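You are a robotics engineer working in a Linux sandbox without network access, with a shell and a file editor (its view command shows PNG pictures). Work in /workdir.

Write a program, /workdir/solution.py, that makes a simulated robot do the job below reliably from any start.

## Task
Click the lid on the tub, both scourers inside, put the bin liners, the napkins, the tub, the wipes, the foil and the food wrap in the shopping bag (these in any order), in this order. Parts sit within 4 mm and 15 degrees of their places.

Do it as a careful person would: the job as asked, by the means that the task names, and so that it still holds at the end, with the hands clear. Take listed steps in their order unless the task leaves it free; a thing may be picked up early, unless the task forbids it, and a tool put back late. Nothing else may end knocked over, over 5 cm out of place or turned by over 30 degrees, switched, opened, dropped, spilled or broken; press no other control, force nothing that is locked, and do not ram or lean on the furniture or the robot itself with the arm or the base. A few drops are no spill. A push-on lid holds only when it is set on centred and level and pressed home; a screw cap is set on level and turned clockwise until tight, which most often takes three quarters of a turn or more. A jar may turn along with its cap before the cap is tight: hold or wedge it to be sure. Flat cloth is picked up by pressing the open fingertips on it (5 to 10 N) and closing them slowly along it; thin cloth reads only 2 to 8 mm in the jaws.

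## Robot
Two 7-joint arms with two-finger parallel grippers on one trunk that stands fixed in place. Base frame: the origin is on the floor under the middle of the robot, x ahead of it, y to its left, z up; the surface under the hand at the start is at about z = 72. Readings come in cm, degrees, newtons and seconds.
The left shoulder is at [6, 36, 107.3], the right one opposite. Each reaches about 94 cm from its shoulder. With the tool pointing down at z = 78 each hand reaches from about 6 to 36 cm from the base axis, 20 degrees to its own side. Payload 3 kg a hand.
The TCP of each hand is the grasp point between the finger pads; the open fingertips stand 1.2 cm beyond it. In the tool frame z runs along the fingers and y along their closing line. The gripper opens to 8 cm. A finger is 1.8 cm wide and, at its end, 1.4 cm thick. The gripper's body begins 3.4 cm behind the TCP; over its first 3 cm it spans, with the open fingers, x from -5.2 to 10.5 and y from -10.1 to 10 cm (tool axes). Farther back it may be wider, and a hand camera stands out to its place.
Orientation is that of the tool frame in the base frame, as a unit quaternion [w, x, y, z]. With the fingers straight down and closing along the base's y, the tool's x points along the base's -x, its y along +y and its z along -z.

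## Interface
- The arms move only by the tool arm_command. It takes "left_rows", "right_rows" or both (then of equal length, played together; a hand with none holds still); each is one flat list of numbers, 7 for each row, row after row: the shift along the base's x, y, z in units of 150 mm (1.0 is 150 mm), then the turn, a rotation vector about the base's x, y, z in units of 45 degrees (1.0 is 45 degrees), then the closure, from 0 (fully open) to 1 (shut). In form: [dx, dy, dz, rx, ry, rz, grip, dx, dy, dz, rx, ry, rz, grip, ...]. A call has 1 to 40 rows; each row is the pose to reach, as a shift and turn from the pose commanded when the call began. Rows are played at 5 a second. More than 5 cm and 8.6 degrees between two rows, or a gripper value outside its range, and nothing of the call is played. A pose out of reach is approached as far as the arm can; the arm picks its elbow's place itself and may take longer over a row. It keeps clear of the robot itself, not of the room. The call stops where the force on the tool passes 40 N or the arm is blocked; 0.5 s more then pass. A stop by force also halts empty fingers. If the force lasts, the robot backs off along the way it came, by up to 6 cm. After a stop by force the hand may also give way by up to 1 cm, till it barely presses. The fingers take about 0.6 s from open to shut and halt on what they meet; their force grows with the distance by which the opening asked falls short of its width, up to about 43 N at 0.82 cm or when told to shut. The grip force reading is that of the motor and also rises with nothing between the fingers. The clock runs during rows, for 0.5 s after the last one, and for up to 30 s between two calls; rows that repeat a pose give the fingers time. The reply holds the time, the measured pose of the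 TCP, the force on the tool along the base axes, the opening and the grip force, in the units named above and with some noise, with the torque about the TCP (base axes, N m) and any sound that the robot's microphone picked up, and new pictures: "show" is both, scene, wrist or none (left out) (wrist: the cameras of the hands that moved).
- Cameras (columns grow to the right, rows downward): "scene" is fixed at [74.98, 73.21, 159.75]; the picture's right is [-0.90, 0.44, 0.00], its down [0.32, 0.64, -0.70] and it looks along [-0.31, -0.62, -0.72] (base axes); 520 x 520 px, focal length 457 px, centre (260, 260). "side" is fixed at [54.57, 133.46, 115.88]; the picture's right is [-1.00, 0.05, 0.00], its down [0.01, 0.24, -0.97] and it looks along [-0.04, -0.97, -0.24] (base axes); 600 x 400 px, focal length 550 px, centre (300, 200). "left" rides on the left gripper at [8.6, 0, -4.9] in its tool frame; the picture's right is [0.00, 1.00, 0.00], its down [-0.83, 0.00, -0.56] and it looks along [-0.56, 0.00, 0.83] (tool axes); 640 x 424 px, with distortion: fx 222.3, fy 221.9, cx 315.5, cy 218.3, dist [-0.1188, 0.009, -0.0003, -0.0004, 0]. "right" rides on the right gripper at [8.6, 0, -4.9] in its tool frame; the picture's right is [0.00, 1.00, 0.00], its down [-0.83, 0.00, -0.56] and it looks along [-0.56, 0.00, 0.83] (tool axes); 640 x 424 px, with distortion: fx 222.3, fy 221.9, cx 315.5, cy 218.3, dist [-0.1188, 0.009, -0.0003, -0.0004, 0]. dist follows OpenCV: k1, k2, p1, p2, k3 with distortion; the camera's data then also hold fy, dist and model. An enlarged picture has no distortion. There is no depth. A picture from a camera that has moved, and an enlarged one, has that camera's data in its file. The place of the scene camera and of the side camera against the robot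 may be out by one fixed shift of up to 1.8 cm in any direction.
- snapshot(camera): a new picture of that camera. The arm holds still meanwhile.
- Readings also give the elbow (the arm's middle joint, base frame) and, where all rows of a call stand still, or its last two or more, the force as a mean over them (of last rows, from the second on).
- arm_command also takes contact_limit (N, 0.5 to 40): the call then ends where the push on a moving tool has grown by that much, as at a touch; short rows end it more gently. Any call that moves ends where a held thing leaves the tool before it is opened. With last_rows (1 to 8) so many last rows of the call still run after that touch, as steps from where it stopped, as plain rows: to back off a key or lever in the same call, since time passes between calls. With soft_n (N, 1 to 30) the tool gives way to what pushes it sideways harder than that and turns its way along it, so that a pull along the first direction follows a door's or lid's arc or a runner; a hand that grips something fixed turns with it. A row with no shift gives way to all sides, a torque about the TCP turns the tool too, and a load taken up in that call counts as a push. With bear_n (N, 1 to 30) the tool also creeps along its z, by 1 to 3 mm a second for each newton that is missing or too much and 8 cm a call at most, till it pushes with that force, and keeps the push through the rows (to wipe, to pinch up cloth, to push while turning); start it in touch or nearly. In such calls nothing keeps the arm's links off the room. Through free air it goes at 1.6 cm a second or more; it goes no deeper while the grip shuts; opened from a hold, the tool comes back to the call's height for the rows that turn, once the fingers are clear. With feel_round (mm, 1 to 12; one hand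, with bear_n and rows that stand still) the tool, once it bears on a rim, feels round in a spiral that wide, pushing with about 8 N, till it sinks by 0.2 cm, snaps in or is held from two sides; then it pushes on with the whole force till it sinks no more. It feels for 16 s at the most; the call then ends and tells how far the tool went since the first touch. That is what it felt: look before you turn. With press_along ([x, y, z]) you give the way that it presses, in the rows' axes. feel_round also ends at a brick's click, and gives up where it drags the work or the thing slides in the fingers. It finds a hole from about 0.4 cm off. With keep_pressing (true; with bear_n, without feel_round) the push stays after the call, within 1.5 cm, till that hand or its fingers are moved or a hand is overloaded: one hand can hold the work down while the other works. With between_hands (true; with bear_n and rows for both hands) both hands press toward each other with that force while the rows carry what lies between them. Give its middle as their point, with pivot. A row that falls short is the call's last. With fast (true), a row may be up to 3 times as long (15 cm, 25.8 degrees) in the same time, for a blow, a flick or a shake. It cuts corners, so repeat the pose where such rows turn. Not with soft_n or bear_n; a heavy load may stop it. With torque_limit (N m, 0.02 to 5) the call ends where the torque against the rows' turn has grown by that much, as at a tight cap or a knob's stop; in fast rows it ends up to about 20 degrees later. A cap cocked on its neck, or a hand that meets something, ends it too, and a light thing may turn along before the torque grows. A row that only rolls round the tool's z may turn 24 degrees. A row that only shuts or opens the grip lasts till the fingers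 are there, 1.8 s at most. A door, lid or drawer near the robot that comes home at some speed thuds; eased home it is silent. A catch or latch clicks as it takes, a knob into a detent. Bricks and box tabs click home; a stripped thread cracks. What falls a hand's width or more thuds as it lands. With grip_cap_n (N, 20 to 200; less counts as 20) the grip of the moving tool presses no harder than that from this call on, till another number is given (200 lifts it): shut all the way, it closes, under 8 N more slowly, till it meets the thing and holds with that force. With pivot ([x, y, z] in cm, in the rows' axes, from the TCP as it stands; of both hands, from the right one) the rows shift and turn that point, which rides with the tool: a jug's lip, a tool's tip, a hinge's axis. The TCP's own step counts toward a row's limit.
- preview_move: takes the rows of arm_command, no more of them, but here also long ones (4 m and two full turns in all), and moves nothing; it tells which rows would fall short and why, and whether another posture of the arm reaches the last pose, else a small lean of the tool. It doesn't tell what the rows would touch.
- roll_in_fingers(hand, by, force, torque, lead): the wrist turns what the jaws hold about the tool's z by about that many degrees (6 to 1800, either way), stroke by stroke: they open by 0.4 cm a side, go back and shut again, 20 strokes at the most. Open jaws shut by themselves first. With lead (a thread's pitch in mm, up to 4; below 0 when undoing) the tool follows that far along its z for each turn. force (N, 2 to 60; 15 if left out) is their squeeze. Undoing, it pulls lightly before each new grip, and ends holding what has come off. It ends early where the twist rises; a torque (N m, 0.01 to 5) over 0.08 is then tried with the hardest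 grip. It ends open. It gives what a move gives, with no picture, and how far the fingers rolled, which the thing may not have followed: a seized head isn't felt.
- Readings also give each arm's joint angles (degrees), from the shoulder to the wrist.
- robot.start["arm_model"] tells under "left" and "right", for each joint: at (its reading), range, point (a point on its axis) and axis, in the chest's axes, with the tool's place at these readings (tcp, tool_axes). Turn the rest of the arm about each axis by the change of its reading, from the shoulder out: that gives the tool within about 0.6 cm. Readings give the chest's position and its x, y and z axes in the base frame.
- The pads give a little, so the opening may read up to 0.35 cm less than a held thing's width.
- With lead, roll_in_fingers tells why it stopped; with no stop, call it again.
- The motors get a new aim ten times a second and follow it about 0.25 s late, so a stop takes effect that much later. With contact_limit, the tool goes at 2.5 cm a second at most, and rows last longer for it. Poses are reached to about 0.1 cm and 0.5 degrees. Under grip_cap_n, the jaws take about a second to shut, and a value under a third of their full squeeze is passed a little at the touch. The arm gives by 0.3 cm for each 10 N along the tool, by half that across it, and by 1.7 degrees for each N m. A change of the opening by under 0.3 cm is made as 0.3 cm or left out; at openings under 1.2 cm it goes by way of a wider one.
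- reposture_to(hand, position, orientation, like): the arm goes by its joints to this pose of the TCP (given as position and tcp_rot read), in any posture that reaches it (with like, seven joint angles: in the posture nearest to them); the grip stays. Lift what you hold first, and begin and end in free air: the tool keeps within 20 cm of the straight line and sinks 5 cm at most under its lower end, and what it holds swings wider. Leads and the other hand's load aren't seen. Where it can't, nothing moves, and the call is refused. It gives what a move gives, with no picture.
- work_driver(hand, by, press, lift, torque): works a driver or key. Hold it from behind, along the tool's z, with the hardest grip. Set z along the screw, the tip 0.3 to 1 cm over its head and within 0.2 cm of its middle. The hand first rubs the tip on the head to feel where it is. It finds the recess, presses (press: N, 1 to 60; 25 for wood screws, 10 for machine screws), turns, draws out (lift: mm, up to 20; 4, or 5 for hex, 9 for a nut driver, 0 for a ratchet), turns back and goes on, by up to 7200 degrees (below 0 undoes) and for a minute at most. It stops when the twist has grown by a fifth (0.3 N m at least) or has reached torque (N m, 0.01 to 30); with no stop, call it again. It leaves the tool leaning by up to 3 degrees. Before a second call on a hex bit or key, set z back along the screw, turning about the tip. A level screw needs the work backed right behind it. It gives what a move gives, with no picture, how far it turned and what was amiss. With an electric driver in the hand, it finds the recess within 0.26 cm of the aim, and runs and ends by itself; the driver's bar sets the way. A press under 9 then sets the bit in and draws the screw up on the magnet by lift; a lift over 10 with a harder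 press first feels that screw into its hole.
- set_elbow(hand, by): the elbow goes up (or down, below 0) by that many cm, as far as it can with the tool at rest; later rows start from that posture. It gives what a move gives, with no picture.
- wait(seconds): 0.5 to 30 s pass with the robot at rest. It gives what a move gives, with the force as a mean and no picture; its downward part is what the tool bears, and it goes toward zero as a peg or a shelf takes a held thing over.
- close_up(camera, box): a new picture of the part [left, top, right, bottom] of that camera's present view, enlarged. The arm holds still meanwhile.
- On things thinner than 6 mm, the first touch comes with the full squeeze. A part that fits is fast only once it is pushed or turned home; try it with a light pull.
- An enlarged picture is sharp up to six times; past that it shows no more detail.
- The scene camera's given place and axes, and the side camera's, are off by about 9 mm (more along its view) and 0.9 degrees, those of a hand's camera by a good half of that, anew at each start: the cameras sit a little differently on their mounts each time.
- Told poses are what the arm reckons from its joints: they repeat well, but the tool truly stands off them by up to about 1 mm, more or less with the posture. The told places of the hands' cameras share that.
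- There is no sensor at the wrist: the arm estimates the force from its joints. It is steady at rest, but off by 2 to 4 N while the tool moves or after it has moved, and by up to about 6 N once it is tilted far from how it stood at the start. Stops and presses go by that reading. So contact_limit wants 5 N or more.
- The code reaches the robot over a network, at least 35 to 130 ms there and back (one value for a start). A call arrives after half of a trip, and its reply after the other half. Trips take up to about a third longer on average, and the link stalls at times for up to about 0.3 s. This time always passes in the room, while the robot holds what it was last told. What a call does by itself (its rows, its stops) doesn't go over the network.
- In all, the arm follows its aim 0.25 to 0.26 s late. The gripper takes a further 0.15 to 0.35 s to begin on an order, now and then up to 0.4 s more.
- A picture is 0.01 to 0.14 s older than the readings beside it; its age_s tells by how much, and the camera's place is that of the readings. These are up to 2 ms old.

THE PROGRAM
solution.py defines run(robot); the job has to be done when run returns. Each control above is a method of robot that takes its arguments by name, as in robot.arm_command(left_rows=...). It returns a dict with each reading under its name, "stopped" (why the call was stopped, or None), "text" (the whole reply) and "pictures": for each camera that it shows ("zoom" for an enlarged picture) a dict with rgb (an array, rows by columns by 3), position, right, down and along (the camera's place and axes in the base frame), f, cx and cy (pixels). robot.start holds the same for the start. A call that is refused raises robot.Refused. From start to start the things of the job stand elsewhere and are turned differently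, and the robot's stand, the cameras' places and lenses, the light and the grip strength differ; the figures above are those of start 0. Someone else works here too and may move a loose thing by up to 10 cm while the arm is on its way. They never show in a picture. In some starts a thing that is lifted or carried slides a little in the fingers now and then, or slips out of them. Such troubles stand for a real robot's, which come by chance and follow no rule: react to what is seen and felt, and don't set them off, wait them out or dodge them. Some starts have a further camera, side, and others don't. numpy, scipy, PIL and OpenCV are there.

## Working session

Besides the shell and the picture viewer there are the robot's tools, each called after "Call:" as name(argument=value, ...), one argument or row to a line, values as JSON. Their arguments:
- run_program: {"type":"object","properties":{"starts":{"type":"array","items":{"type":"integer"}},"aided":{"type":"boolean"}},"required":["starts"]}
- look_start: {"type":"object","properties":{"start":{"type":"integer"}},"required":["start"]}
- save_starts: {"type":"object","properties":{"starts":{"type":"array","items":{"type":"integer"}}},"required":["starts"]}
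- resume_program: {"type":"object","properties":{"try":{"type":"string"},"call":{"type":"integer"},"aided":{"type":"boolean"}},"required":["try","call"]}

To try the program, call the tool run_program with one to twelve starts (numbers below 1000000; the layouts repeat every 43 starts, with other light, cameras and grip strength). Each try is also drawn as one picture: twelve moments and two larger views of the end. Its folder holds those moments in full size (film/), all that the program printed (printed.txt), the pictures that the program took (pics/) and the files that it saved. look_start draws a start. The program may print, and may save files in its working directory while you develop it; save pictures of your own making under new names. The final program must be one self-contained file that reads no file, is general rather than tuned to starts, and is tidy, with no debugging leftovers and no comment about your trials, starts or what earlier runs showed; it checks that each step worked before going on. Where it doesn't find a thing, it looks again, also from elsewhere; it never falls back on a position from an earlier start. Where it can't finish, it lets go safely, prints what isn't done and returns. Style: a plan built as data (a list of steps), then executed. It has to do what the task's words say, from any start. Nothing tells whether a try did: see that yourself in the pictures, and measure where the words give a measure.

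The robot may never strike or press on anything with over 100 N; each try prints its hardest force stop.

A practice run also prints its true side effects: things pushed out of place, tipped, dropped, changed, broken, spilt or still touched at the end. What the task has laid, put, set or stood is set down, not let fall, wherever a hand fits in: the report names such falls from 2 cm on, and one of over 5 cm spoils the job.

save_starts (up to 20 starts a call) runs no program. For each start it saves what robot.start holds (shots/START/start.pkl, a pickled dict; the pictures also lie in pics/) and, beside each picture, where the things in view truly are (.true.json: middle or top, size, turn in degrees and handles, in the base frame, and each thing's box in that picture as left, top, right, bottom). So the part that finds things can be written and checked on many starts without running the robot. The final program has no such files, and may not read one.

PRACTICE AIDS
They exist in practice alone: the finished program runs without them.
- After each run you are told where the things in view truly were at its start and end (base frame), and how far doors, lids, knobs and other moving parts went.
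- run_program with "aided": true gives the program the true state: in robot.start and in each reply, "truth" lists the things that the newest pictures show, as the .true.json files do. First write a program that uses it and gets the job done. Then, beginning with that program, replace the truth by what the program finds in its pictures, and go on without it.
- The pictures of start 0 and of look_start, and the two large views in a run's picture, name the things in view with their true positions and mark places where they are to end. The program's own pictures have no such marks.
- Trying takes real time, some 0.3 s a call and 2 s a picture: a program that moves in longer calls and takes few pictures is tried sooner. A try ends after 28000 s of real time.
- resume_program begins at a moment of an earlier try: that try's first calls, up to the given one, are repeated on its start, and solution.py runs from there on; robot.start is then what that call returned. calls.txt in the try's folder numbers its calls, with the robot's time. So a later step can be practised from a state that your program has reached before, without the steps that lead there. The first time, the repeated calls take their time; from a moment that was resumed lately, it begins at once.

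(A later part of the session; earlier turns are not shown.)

View /workdir/runs/047_start21/film.png

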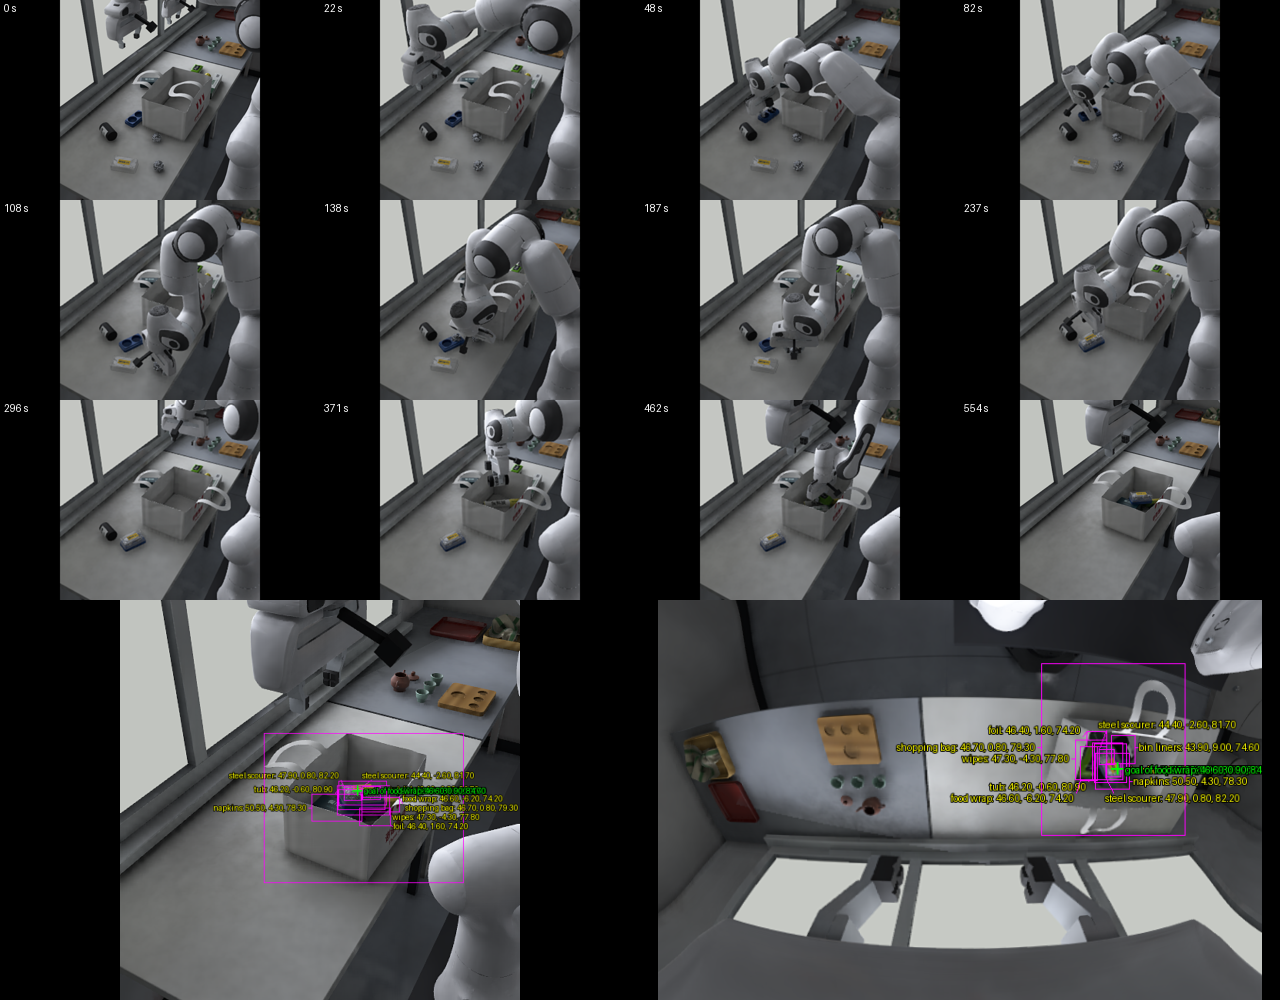

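```bash
cd /workdir && cat src/c_planner.py src/d_arms.py
```

```text
# --------------------------------------------------------------------------- planning

@dataclass(frozen=True)
class Grip:
    """How the hand sits on a level thing: along it, over its middle, and leaning."""
    along: float
    rise: float
    pitch: float
    tilt: float = 0.0       # how much further the hand leans once the thing is lifted

    def carrying(self, solid):
        """The grip on a level stand-in for the tilted thing, which reaches as low as its low end."""
        along, _, rise = about(1, self.tilt) @ vec(self.along, 0, self.rise)
        return Grip(along, rise + solid.size[0] / 2 * np.sin(np.radians(abs(self.tilt))), self.pitch + self.tilt)

    def offset(self, yaw, roll):
        return about(2, yaw) @ about(0, roll) @ vec(self.along, 0, self.rise)

    def pose(self, solid, yaw, roll=0.0):
        return Pose(solid.centre + self.offset(yaw, roll), yaw, self.pitch, roll)

    def held(self, solid, pose):
        """Where the solid is with the hand at that pose."""
        return replace(solid, centre=pose.at - self.offset(pose.yaw, pose.roll), yaw=pose.yaw)


@dataclass(frozen=True, eq=False)
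class Goal:
    """A place for a thing; `beside` names the things that it is meant to touch there."""
    solid: Solid
    cost: float = 0.0
    in_bag: bool = False
    beside: tuple = ()


@dataclass(frozen=True, eq=False)
class Way:
    """Four poses that lead from the travel height down to a thing or its place."""
    cost: float
    hand: str
    high: Pose
    hover: Pose
    near: Pose
    end: Pose
    opening: float
    grip: Grip = None
    goal: Goal = None

    @property
    def poses(self):
        return [self.high, self.hover, self.near, self.end]


PITCHES = (0, 15, -15, 28, -28, 40, 50)
ROLLS = (0, 10, -10, 20, -20, 29, -29)
SIDESTEPS = [vec(0, 0, 0)] + [8.0 * heading(angle) for angle in range(0, 360, 45)]


def tightness(clearance):
    return 4.0 * max(0.0, 1.2 - clearance) ** 2 if clearance > 0.05 else np.inf


def effort(hand, poses):
    strain = max(pose.strain(hand) for pose in poses)
    return 2.0 * strain ** 6 if strain < 1.0 else np.inf


def cheapest_first(rough, work_out):
    """Yield work_out(option) by rising cost, given (lower bound of the cost, option) pairs."""
    order = count()
    heap = sorted((cost, next(order), False, option) for cost, option in rough if cost < np.inf)
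    while heap:
        cost, _, done, option = heapq.heappop(heap)
        if done:
            yield cost, option
            continue
        extra, result = work_out(option)
        if extra < np.inf:
            heapq.heappush(heap, (cost + extra, next(order), True, result))


def between(start, end, spacing=3.5, angle=15.0):
    distance, turn = start.away_from(end)
    steps = int(np.ceil(max(distance / spacing, turn / angle, 1.0)))
    return [start.towards(end, (i + 1) / steps) for i in range(steps)]


class Planner:
    """Chooses hands, grips and ways that stay clear of everything the world knows of."""

    def __init__(self, world, arms):
        self.world, self.arms = world, arms

    def detour(self, hand, pose):
        distance, turn = self.arms.pose[hand].away_from(pose.wound(hand))
        return 0.004 * distance + 0.002 * turn

    def swept(self, hand, poses, opening, load=None):
        """Points of the hand, and of the (grip, solid) that it holds, at all the poses."""
        points = [part for pose in poses for part in (pose.body(hand), pose.fingers(opening))]
        if load:
            points += [load[0].held(load[1], pose).surface() for pose in poses]
        return np.vstack(points)

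    def brushing(self, points):
        """Cost of coming close to the handles, which give way."""
        depth = 0.0
        for handle in self.world.handles():
            level = handle.inner(points[(points[:, 2] > handle.bottom) & (points[:, 2] < handle.top + 3)])
            depth = (handle.size[:2] / 2 + 1.0 - np.abs(level[:, :2])).min(1).max(initial=depth)
        return 0.5 * depth + 0.1 * depth ** 2

    def way_down(self, hand, end, opening, obstacles, load=None):
        """The best way from the travel height to a pose near the table."""
        def work_out(option):
            step, unwind = option
            near = replace(end.raised(3.6), pitch=end.pitch + (load[0].tilt if load else 0.0))
            hover = replace(near, at=near.at + 3.6 * UP + step, yaw=near.yaw - unwind)
            high = hover.level_with(TRAVEL_Z)
            poses = [end, near] + between(near, hover) + between(hover, high)
            cost = effort(hand, poses)
            if cost < np.inf:
                points = self.swept(hand, poses[2:], opening, load)
                cost += tightness(gap(points, obstacles)) + 0.5 * self.brushing(end.body(hand))
                cost += 1.5 * self.brushing(self.swept(hand, [hover] + between(hover, high), opening, load))
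            return cost, (high, hover, near, end)

        twist = end.twist(hand)
        unwinds = (0.0, 20 * np.sign(twist)) if abs(twist) > 135 else (0.0,)
        rough = [(0.5 * step.any() + 0.04 * abs(unwind), (step, unwind)) for step in SIDESTEPS for unwind in unwinds]
        cost, poses = next(cheapest_first(rough, work_out), (np.inf, [end] * 4))
        return Way(cost, hand, *poses, opening)

    def way_on_table(self, hand, grip, solid, end, ignored):
        """The way to take a solid from the table or to set it down there."""
        obstacles = self.world.obstacles(*ignored)
        skew = 0.0 if solid.size[0] == solid.size[1] else np.radians(nearest_turn(end.yaw - solid.yaw, 0, 180))
        width = solid.size[1] / np.cos(skew) + 1.8 * np.tan(abs(skew))
        body, fingers = end.body(hand), end.fingers(width)
        over_table = (fingers[:, 2].min() - TABLE_Z - 0.12) / max(0.01, np.sin(np.radians(abs(end.roll))))
        slack = min(1.3, (MAX_OPENING - width) / 2, gap(fingers, obstacles) / 2 + 0.1, over_table)
        clearance = min(gap(body, obstacles), gap(body, [solid]) + 0.4, body[:, 2].min() - TABLE_Z)
        cost = tightness(clearance) + tightness(slack + 0.15)
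        if cost == np.inf or slack < 0.25:
            return Way(np.inf, hand, *[end] * 4, width)
        way = self.way_down(hand, end, width + 2 * slack, obstacles, (grip, solid))
        return replace(way, cost=way.cost + cost, grip=grip)

    def way_in_bag(self, hand, grip, solid, end):
        """The way to set a solid down in the bag: in through the middle, then aside."""
        opening = solid.size[1] + 0.7
        contents = self.world.contents()
        body, fingers = end.body(hand), end.fingers(opening)
        outline = np.vstack([body, fingers, solid.surface()])
        clearance = min(self.world.room_in_bag(outline), gap(body, contents + [solid]) + 0.2,
                        gap(fingers, contents) + 0.4, body[:, 2].min() - TABLE_Z - BAG_FLOOR)
        if clearance < 0.05:
            return Way(np.inf, hand, *[end] * 4, opening)
        inward = (self.world.bag.centre - solid.centre) * [1, 1, 0]
        step = max((inward * part for part in (0.0, 0.15, 0.3)),
                   key=lambda step: self.world.room_in_bag(outline + step))
        clear_of = max([solid.bottom] + [other.top for other in contents])
        near = end.shifted(UP * max(2.0, clear_of + 0.8 - solid.bottom))
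        hover = near.shifted(step + UP)
        high = hover.level_with(TRAVEL_Z)
        cost = tightness(clearance) + effort(hand, [high, hover, end])
        return Way(cost, hand, high, hover, near, end, opening, grip)

    def ways_to_put(self, name, hand, grip, goals):
        """Ways to set down the thing as it is held, the best first."""
        def work_out(option):
            goal, flip, roll = option
            end = grip.pose(goal.solid, goal.solid.yaw + flip, roll).wound(hand)
            if end.strain(hand) > 1.0:
                return np.inf, None
            if goal.in_bag:
                way = self.way_in_bag(hand, grip, goal.solid, end)
            else:
                way = self.way_on_table(hand, grip, goal.solid, end, (name,) + goal.beside)
            return way.cost + self.detour(hand, end), replace(way, goal=goal)

        rough = [(goal.cost + 0.01 * abs(roll), (goal, flip, roll))
                 for goal, flip in product(goals, (0, 180))
                 for roll in (ROLLS if goal.solid.roll and goal.in_bag else (0,))]
        return (replace(way, cost=cost) for cost, way in cheapest_first(rough, work_out))

    def ways_to_take(self, name, solid, goals=None, like=None):
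        """Ways to take the thing, with the cost of going on to a goal; `like` keeps to a grip.

        A thing taken askew stays partly so in the jaws, which will only do for a free spot.
        """
        @lru_cache(maxsize=None)
        def onward(hand, grip):
            return next(self.ways_to_put(name, hand, grip.carrying(solid), goals), None)

        def work_out(option):
            hand, grip, yaw, roll, skew = option
            end = replace(grip.pose(solid, yaw, roll), yaw=yaw + skew).wound(hand)
            if end.strain(hand) > 1.0:
                return np.inf, None
            take = self.way_on_table(hand, grip, solid, end, (name,))
            cost = take.cost + self.detour(hand, end)
            if goals is None or cost == np.inf:
                return cost, take
            put = onward(hand, grip)
            return (cost + put.cost if put else np.inf), take

        kind, is_round = KINDS[name], name in SCOURERS
        yaws = range(0, 360, 30) if is_round else (solid.yaw, solid.yaw + 180)
        spare = max(solid.size[0] / 2 - 2.45, 0)
        shifts = [side * s for s in (1.2, 3.0, 5.0) if s <= spare for side in (1, -1)] + [0.0]
        exact = is_round or any(goal.in_bag or goal.beside for goal in goals or ())
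        pitches = [pitch for pitch in PITCHES if pitch >= 0 or solid.size[0] / 2 < CAMERA_AT[0]]
        styles = list(product(shifts, pitches, (0,) if exact else (0, 24, -24), (0.0,)))
        if kind.tilt:
            styles = [(0.0, 0, 0, kind.tilt), (0.0, 0, 0, -kind.tilt)]
        rough = []
        for hand, (shift, pitch, skew, tilt) in product(SHOULDERS, styles):
            grip = Grip(shift, solid.size[2] / 2 - kind.depth + 0.3 * bool(skew), pitch, tilt)
            if like and (hand, grip) != (like.hand, like.grip):
                continue
            for yaw, roll in product(yaws, ROLLS if solid.roll else (0,)):
                cost = 0.04 * abs(pitch) + 0.03 * abs(roll) + 0.3 * abs(shift) + 0.15 * abs(skew)
                rough.append((cost + 0.3 * (hand != self.arms.working), (hand, grip, yaw, roll, skew)))
        return cheapest_first(rough, work_out)

    def first_followable(self, ways, lead=()):
        """The first way that the arm can really follow; ways like a refused one are passed over."""
        refused = []
        for way in islice(ways, 60):
            if any(way.hand == other.hand and way.end.is_near(other.end, 8.0, 15.0) for other in refused):
                continue
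            if self.arms.can_follow(way.hand, [*lead, *way.poses]):
                return way
            refused.append(way)
            if len(refused) == 6:
                break
        return None

    def transfer(self, name, goals, limit=np.inf, like=None):
        """The best way to take the thing such that it can go on to a goal, or None."""
        solid = self.world.loose[name]
        for cost, take in islice(self.ways_to_take(name, solid, goals, like), 12):
            if cost > (like.cost + 1.5 if like else limit):
                break
            if self.arms.can_follow(take.hand, take.poses) and self.first_followable(
                    self.ways_to_put(name, take.hand, take.grip.carrying(solid), goals), take.poses + [take.high]):
                return replace(take, cost=cost)
        return self.transfer(name, goals, limit) if like else None

    def placement(self, name, hand, grip, goals):
        return self.first_followable(self.ways_to_put(name, hand, grip, goals))

    def ways_straight_down(self, name, solid, hands, depth):
        """Upright ways onto the middle of the solid, the best first."""
        grip = Grip(0.0, solid.size[2] / 2 - depth, 0.0)
        ends = [(hand, grip.pose(solid, solid.yaw + flip).wound(hand)) for hand in hands for flip in (0, 180)]
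        ways = [self.way_on_table(hand, grip, solid, end, (name,)) for hand, end in ends if end.strain(hand) < 1]
        return sorted((way for way in ways if way.cost < np.inf),
                      key=lambda way: way.cost + self.detour(way.hand, way.end))

    def bag_goals(self, name, anywhere=False):
        """Steady places in the bag near the thing's slot."""
        solid, (x, y, yaw, height) = KINDS[name].at(0, 0, 0), SLOTS[name]
        xs, ys, turns = (0, 0.8, -0.8), (0, 0.8, -0.8), (0, 7, -7)
        places = [(x + dx, y + dy, yaw + turn) for dx, dy, turn in product(xs, ys, turns)]
        if anywhere:
            places = product(np.arange(-4.5, 5, 1.5), np.arange(-9, 9.1, 1.5), range(0, 180, 15))
        goals = []
        for u, v, angle in places:
            there = self.world.from_bag(replace(solid, centre=vec(u, v, 0), yaw=angle))
            clearance = self.world.room_in_bag(there.surface(50.0))
            if clearance < 0.2:
                continue
            there, margin = self.world.rested_in_bag(there, 1.2 if KINDS[name].tilt else 0.35)
            over = max(0.0, there.bottom - TABLE_Z - BAG_FLOOR - height)
            off = np.hypot(u - x, v - y) + 0.1 * abs(nearest_turn(angle, yaw, 180) - yaw)
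            cost = min(1.2 * off, 3.0) + over + tightness(margin / 1.6)
            if cost < np.inf and there.top < self.world.bag.top - 1:
                goals.append(Goal(there, cost, in_bag=True))
        return sorted(goals, key=lambda goal: goal.cost)[:60]

    def is_handy(self, name, solid, hand):
        """Whether that hand can come straight down on the solid with room to spare."""
        return any(way.cost < 1.5 and way.end.strain(hand) < 0.8
                   for way in self.ways_straight_down(name, solid, [hand], KINDS[name].depth))

    def free_spots(self, name, solid, hands):
        """Places on the table, near where the solid is, that are handy for one of the hands."""
        def work_out(there):
            free = (self.world.on_table(there, 2.5)
                    and gap(there.surface(), self.world.obstacles(name)) > 2.5
                    and any(self.is_handy(name, there, hand) for hand in hands))
            return (0.0 if free else np.inf), there

        table = self.world.table
        xs, ys = (np.arange(-half + 6, half - 5, 4.0) for half in table.size[:2] / 2)
        rough = []
        for x, y, yaw in product(xs, ys, range(0, 180, 30)):
            there = replace(solid, centre=table.outer([x, y, solid.size[2] / 2]), yaw=yaw)
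            rough.append((0.04 * np.linalg.norm((there.centre - solid.centre)[:2]), there))
        return [Goal(there, cost) for cost, there in islice(cheapest_first(rough, work_out), 80)]

    def shove(self, name):
        """A way down behind the thing, or into the tub's pockets, and a push that frees it."""
        solid = self.world.loose[name]
        firm = self.world.others(name) + self.world.furniture()
        yielding = [replace(self.world.bag, size=self.world.bag.size - 3.0)]

        def work_out(option):
            hand, end, push = option
            body = end.body(hand)
            points = np.vstack([body, end.fingers(opening)])
            if body[:, 2].min() < TABLE_Z + 0.4 or gap(points, firm + yielding) < 0.1:
                return np.inf, None
            way = self.way_down(hand, end, opening, firm + yielding)
            cost = way.cost + 2.0 * max(0.0, 0.5 - gap(points, [self.world.bag]))
            cost += effort(hand, [end.shifted(push)])
            cost += tightness(gap(np.vstack([points + push, points + push + 6 * UP]), firm[-2:] + yielding))
            if cost == np.inf or not self.world.on_table(solid.shifted(push), 1.0):
                return np.inf, None
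            return cost + onward(tuple(push)), (way, push)

        @lru_cache(maxsize=None)
        def onward(push):
            there = solid.shifted(push)
            crowding = max(0.0, 0.5 - gap(there.surface(1.5), self.world.others(name)))
            return 2.0 * crowding + next(self.ways_to_take(name, there), (np.inf,))[0]

        hollow = name == 'tub' and not self.world.seated
        opening = 3.4 if hollow else min(4.8, solid.size[0] - 3.0)
        rough = []
        for hand, side, flip, lean, length in product(SHOULDERS, (90, -90), (0, 180), (0, 15, 25, 35),
                                                      (4.0, 6.0, 8.5)):
            direction = heading(solid.yaw + side)
            behind = solid.size[1] / 2 + 1.2 - 0.022 * lean - 0.3 * solid.roll
            height = solid.size[2] * 0.85 if solid.roll else max(2.3, solid.size[2] * 0.6)
            if hollow:
                behind, height = -0.022 * lean, 2.0
            at = solid.centre - behind * direction + UP * (height - solid.size[2] / 2)
            end = Pose(at, solid.yaw + side + flip, -lean if flip else lean).wound(hand)
            if end.strain(hand) < 1.0:
                rough.append((0.02 * lean + 0.15 * length, (hand, end, length * direction)))
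        for _, (way, push) in islice(cheapest_first(rough, work_out), 8):
            if self.arms.can_follow(way.hand, way.poses + [way.end.shifted(push)]):
                return way, push
        return None

    def handle_arc(self, wall):
        """A hand and the poses that swing the handle of that wall from over the opening to outside."""
        arc = [(14.5, 100, 0), (14.5, 85.4, 0), (10, 93, 0.1), (4, 97.5, 0.3), (-2, 98, 0.5), (-7, 95, 0.75),
               (-10, 91, 1), (-11, 88, 1), (-9, 102, 1)]
        bag = replace(self.world.bag, yaw=self.world.bag.yaw + 90 - 90 * wall)
        rough = []
        for hand, side, pitch, turned in product(SHOULDERS, (1, -1), (0, 20, -20), (False, True)):
            first = Pose(bag.centre, bag.yaw + 90 * side, pitch, 20 * side).wound(hand)
            last = replace(first, roll=0)
            if turned:
                last = replace(last, yaw=first.yaw - 90 * side, pitch=45)
            poses = [replace(first.towards(last, t),
                             at=bag.outer([x - bag.size[0] / 2, 0, z - bag.centre[2]]))
                     for x, z, t in arc]
            cost = effort(hand, poses) + 0.1 * abs(pitch) + turned + self.detour(hand, poses[0])
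            rough.append((cost, (hand, poses)))
        options = cheapest_first(rough, lambda option: (0.0 if self.arms.can_follow(*option) else np.inf,
                                                        option))
        return next(options, (None, None))[1]

    def viewpoint(self, target, height, slant, avoid):
        """A hand and a pose that look down at the target, away from earlier camera places."""
        rough = []
        for hand, back, yaw in product(SHOULDERS, (0.15, 0.3, 0.45, 0.6), range(0, 360, 30)):
            camera = vec(target[0], target[1], TABLE_Z + height) - back * height * heading(yaw)
            pose = Pose(camera - about(2, yaw) @ FINGERS_DOWN @ CAMERA_AT, yaw).wound(hand)
            cost = effort(hand, [pose]) + 4 * abs(back - slant) + 2 * self.detour(hand, pose)
            cost += 0.3 * (hand != self.arms.working)
            cost += sum(0.15 * max(0.0, 20.0 - np.linalg.norm(camera - other)) for other in avoid)
            rough.append((cost, (hand, pose, camera)))

        def work_out(option):
            hand, pose, camera = option
            cost = 0.0
            if self.world.table:
                cost += tightness(gap(pose.body(hand), self.world.furniture()) - 2.0)
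            if self.world.bag and self.world.bag.distance(target) > 0:
                sight = camera + np.linspace(0, 0.9, 30)[:, None] * (target - camera)
                cost += 1.5 * max(0.0, 2.0 - gap(sight, [self.world.bag]))
                cost += 0.4 * max(0.0, 2.0 - gap(sight, self.world.handles()))
            return cost, (hand, pose)

        options = (option for _, option in islice(cheapest_first(rough, work_out), 8))
        return next(((hand, pose) for hand, pose in options if self.arms.can_follow(hand, [pose])), None)

    def is_clear(self, hand, start, end, load):
        """Whether the hand may go straight from one pose to the other."""
        poses = between(start, end)
        points = self.swept(hand, poses, self.arms.width(hand), load and (load.grip, load.solid))
        return (effort(hand, poses) < np.inf and gap(points, self.world.obstacles()) > 1.0
                and gap(points, self.world.handles()) > 0.5)


# --------------------------------------------------------------------------- moving

GRIP_FORCE = 20
TOUCH_FORCE = 8
HOLDING_FORCE = 1.2
FIRM_FORCE = 2.2
PARKED = {'left': Pose(vec(32, 48, 134), 0.0), 'right': Pose(vec(32, -48, 134), 0.0)}


class Arms:
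    """Turns poses into rows and keeps the latest readings."""

    def __init__(self, robot):
        self.robot = robot
        self.closure = dict.fromkeys(SHOULDERS, 0.0)
        self.working = None     # the hand in use
        self.way = None         # the way that it has come down
        self.pose = {}
        self.sounds = []
        self.read(robot.start)

    def read(self, reply):
        self.reply = reply
        for line in reply['text'].splitlines():
            if line.startswith('heard'):
                self.sounds += re.findall('snap|pop', line)
        for hand in SHOULDERS:
            w, x, y, z = reply[hand + '_tcp_rot']
            turn = Rotation.from_quat([x, y, z, w]) * Rotation.from_matrix(FINGERS_DOWN.T)
            yaw, roll, pitch = turn.as_euler('ZXY', degrees=True)
            self.pose[hand] = Pose(vec(*reply[hand + '_position']), yaw, pitch, roll).wound(hand)

    def width(self, hand):
        return self.reply[hand + '_grip_width']

    def holds(self, hand):
        return self.reply[hand + '_finger_force'] > HOLDING_FORCE and self.width(hand) > 3.0

    def rows(self, hand, poses):
        start = self.pose[hand]
        rows, last = [], np.zeros(3)
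        for pose in poses:
            turn = Rotation.from_matrix(pose.axes @ start.axes.T).as_rotvec(degrees=True)
            if np.linalg.norm(turn - last) > 180:
                turn -= 360 * unit(turn)
            rows += [*(pose.at - start.at) / 15, *turn / 45, self.closure[hand]]
            last = turn
        return {hand + '_rows': [float(value) for value in rows]}

    def can_follow(self, hand, poses):
        """Whether that arm can go through the poses; the other is parked if it is in the way."""
        path, last = [], self.pose[hand]
        for pose in poses:
            path += between(last, pose, np.inf, 70.0)
            last = pose
        try:
            verdict = self.robot.preview_move(**self.rows(hand, path))['text']
        except self.robot.Refused:
            return False
        if 'other arm' in verdict and hand != self.working:
            self.use(hand)
            return self.can_follow(hand, poses)
        return 'fall short' not in verdict

    def play(self, hand, poses, **options):
        """Play one row for each pose; returns why the arm stopped early, or None."""
        while poses:
            reach = [abs(pose.yaw - self.pose[hand].yaw) < 150 for pose in poses[:40]] + [False]
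            batch = max(1, reach.index(False))
            self.read(self.robot.arm_command(**self.rows(hand, poses[:batch]), **options))
            stopped = self.reply['stopped']
            if stopped and 'left the tool' in stopped and self.holds(hand):
                batch = 1 + np.argmin([sum(pose.away_from(self.pose[hand])) for pose in poses[:batch]])
                poses.insert(batch, poses[batch - 1])
            elif stopped:
                return stopped
            poses = poses[batch:]
        return None

    def move(self, hand, *poses, step=4.5, **options):
        """Go through the poses, easing into each; returns why the arm stopped early, or None."""
        path, last = [], self.pose[hand]
        for pose in poses:
            distance, turn = last.away_from(pose)
            needed = max(distance / step, turn / 7.0)
            if distance < 0.03 and turn < 0.2:
                continue
            for rows in count(1):
                pace = np.minimum(1.0, 0.5 * np.minimum(np.arange(rows) + 1, rows - np.arange(rows)))
                if pace.sum() >= needed:
                    break
            path += [last.towards(pose, t) for t in pace.cumsum() / pace.sum()]
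            last = pose
        return self.play(hand, path, **options)

    def go(self, hand, *poses, step=4.5):
        """Move through free air."""
        stopped = self.move(hand, *poses, step=step)
        if stopped:
            raise Setback(f'the {hand} hand stopped: {stopped}')

    def feel(self, hand, pose, step=0.35, force=TOUCH_FORCE):
        """Move slowly till the pose or a touch; returns how far short of the pose the hand is."""
        self.move(hand, pose, step=step, contact_limit=force)
        return self.pose[hand].away_from(pose)[0]

    def open(self, hand, opening):
        closure = float(np.clip(1 - opening / MAX_OPENING, 0, 1))
        if abs(closure - self.closure[hand]) > 0.02:
            self.closure[hand] = closure
            self.play(hand, [self.pose[hand]] * 2, grip_cap_n=GRIP_FORCE)

    def shut(self, hand):
        self.closure[hand] = 1.0
        self.play(hand, [self.pose[hand]] * 4, grip_cap_n=GRIP_FORCE)
        return self.width(hand)

    def clasp(self, hand, kind):
        """Close on a thing, only so far on one that gives; returns whether it is held."""
        if kind.squeeze is None:
            return abs(self.shut(hand) - kind.size[1] + 0.2) < 0.8
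        self.open(hand, min(self.width(hand), kind.size[1] + 0.5))
        for further in (0.0, 0.4, 0.8):
            self.open(hand, kind.size[1] - kind.squeeze - further)
            if self.reply[hand + '_finger_force'] > FIRM_FORCE:
                break
        return self.holds(hand)

    def leave(self):
        """Bring the working hand back up to the travel height, the way it came down."""
        hand = self.working
        if hand and self.pose[hand].at[2] < TRAVEL_Z - 1:
            pose = self.pose[hand]
            ahead = self.way.poses[-2::-1] if self.way else [pose.level_with(TRAVEL_Z)]
            self.go(hand, *[p for p in ahead if p.at[2] > pose.at[2] + 0.2], step=3.5)
        self.way = None

    def use(self, hand):
        """Make way for that hand by parking the other."""
        if hand != self.working:
            self.leave()
            other = 'left' if hand == 'right' else 'right'
            self.go(other, PARKED[other])
            self.working = hand

    def travel(self, hand, pose):
        self.use(hand)
        self.leave()
        self.go(hand, pose)
```

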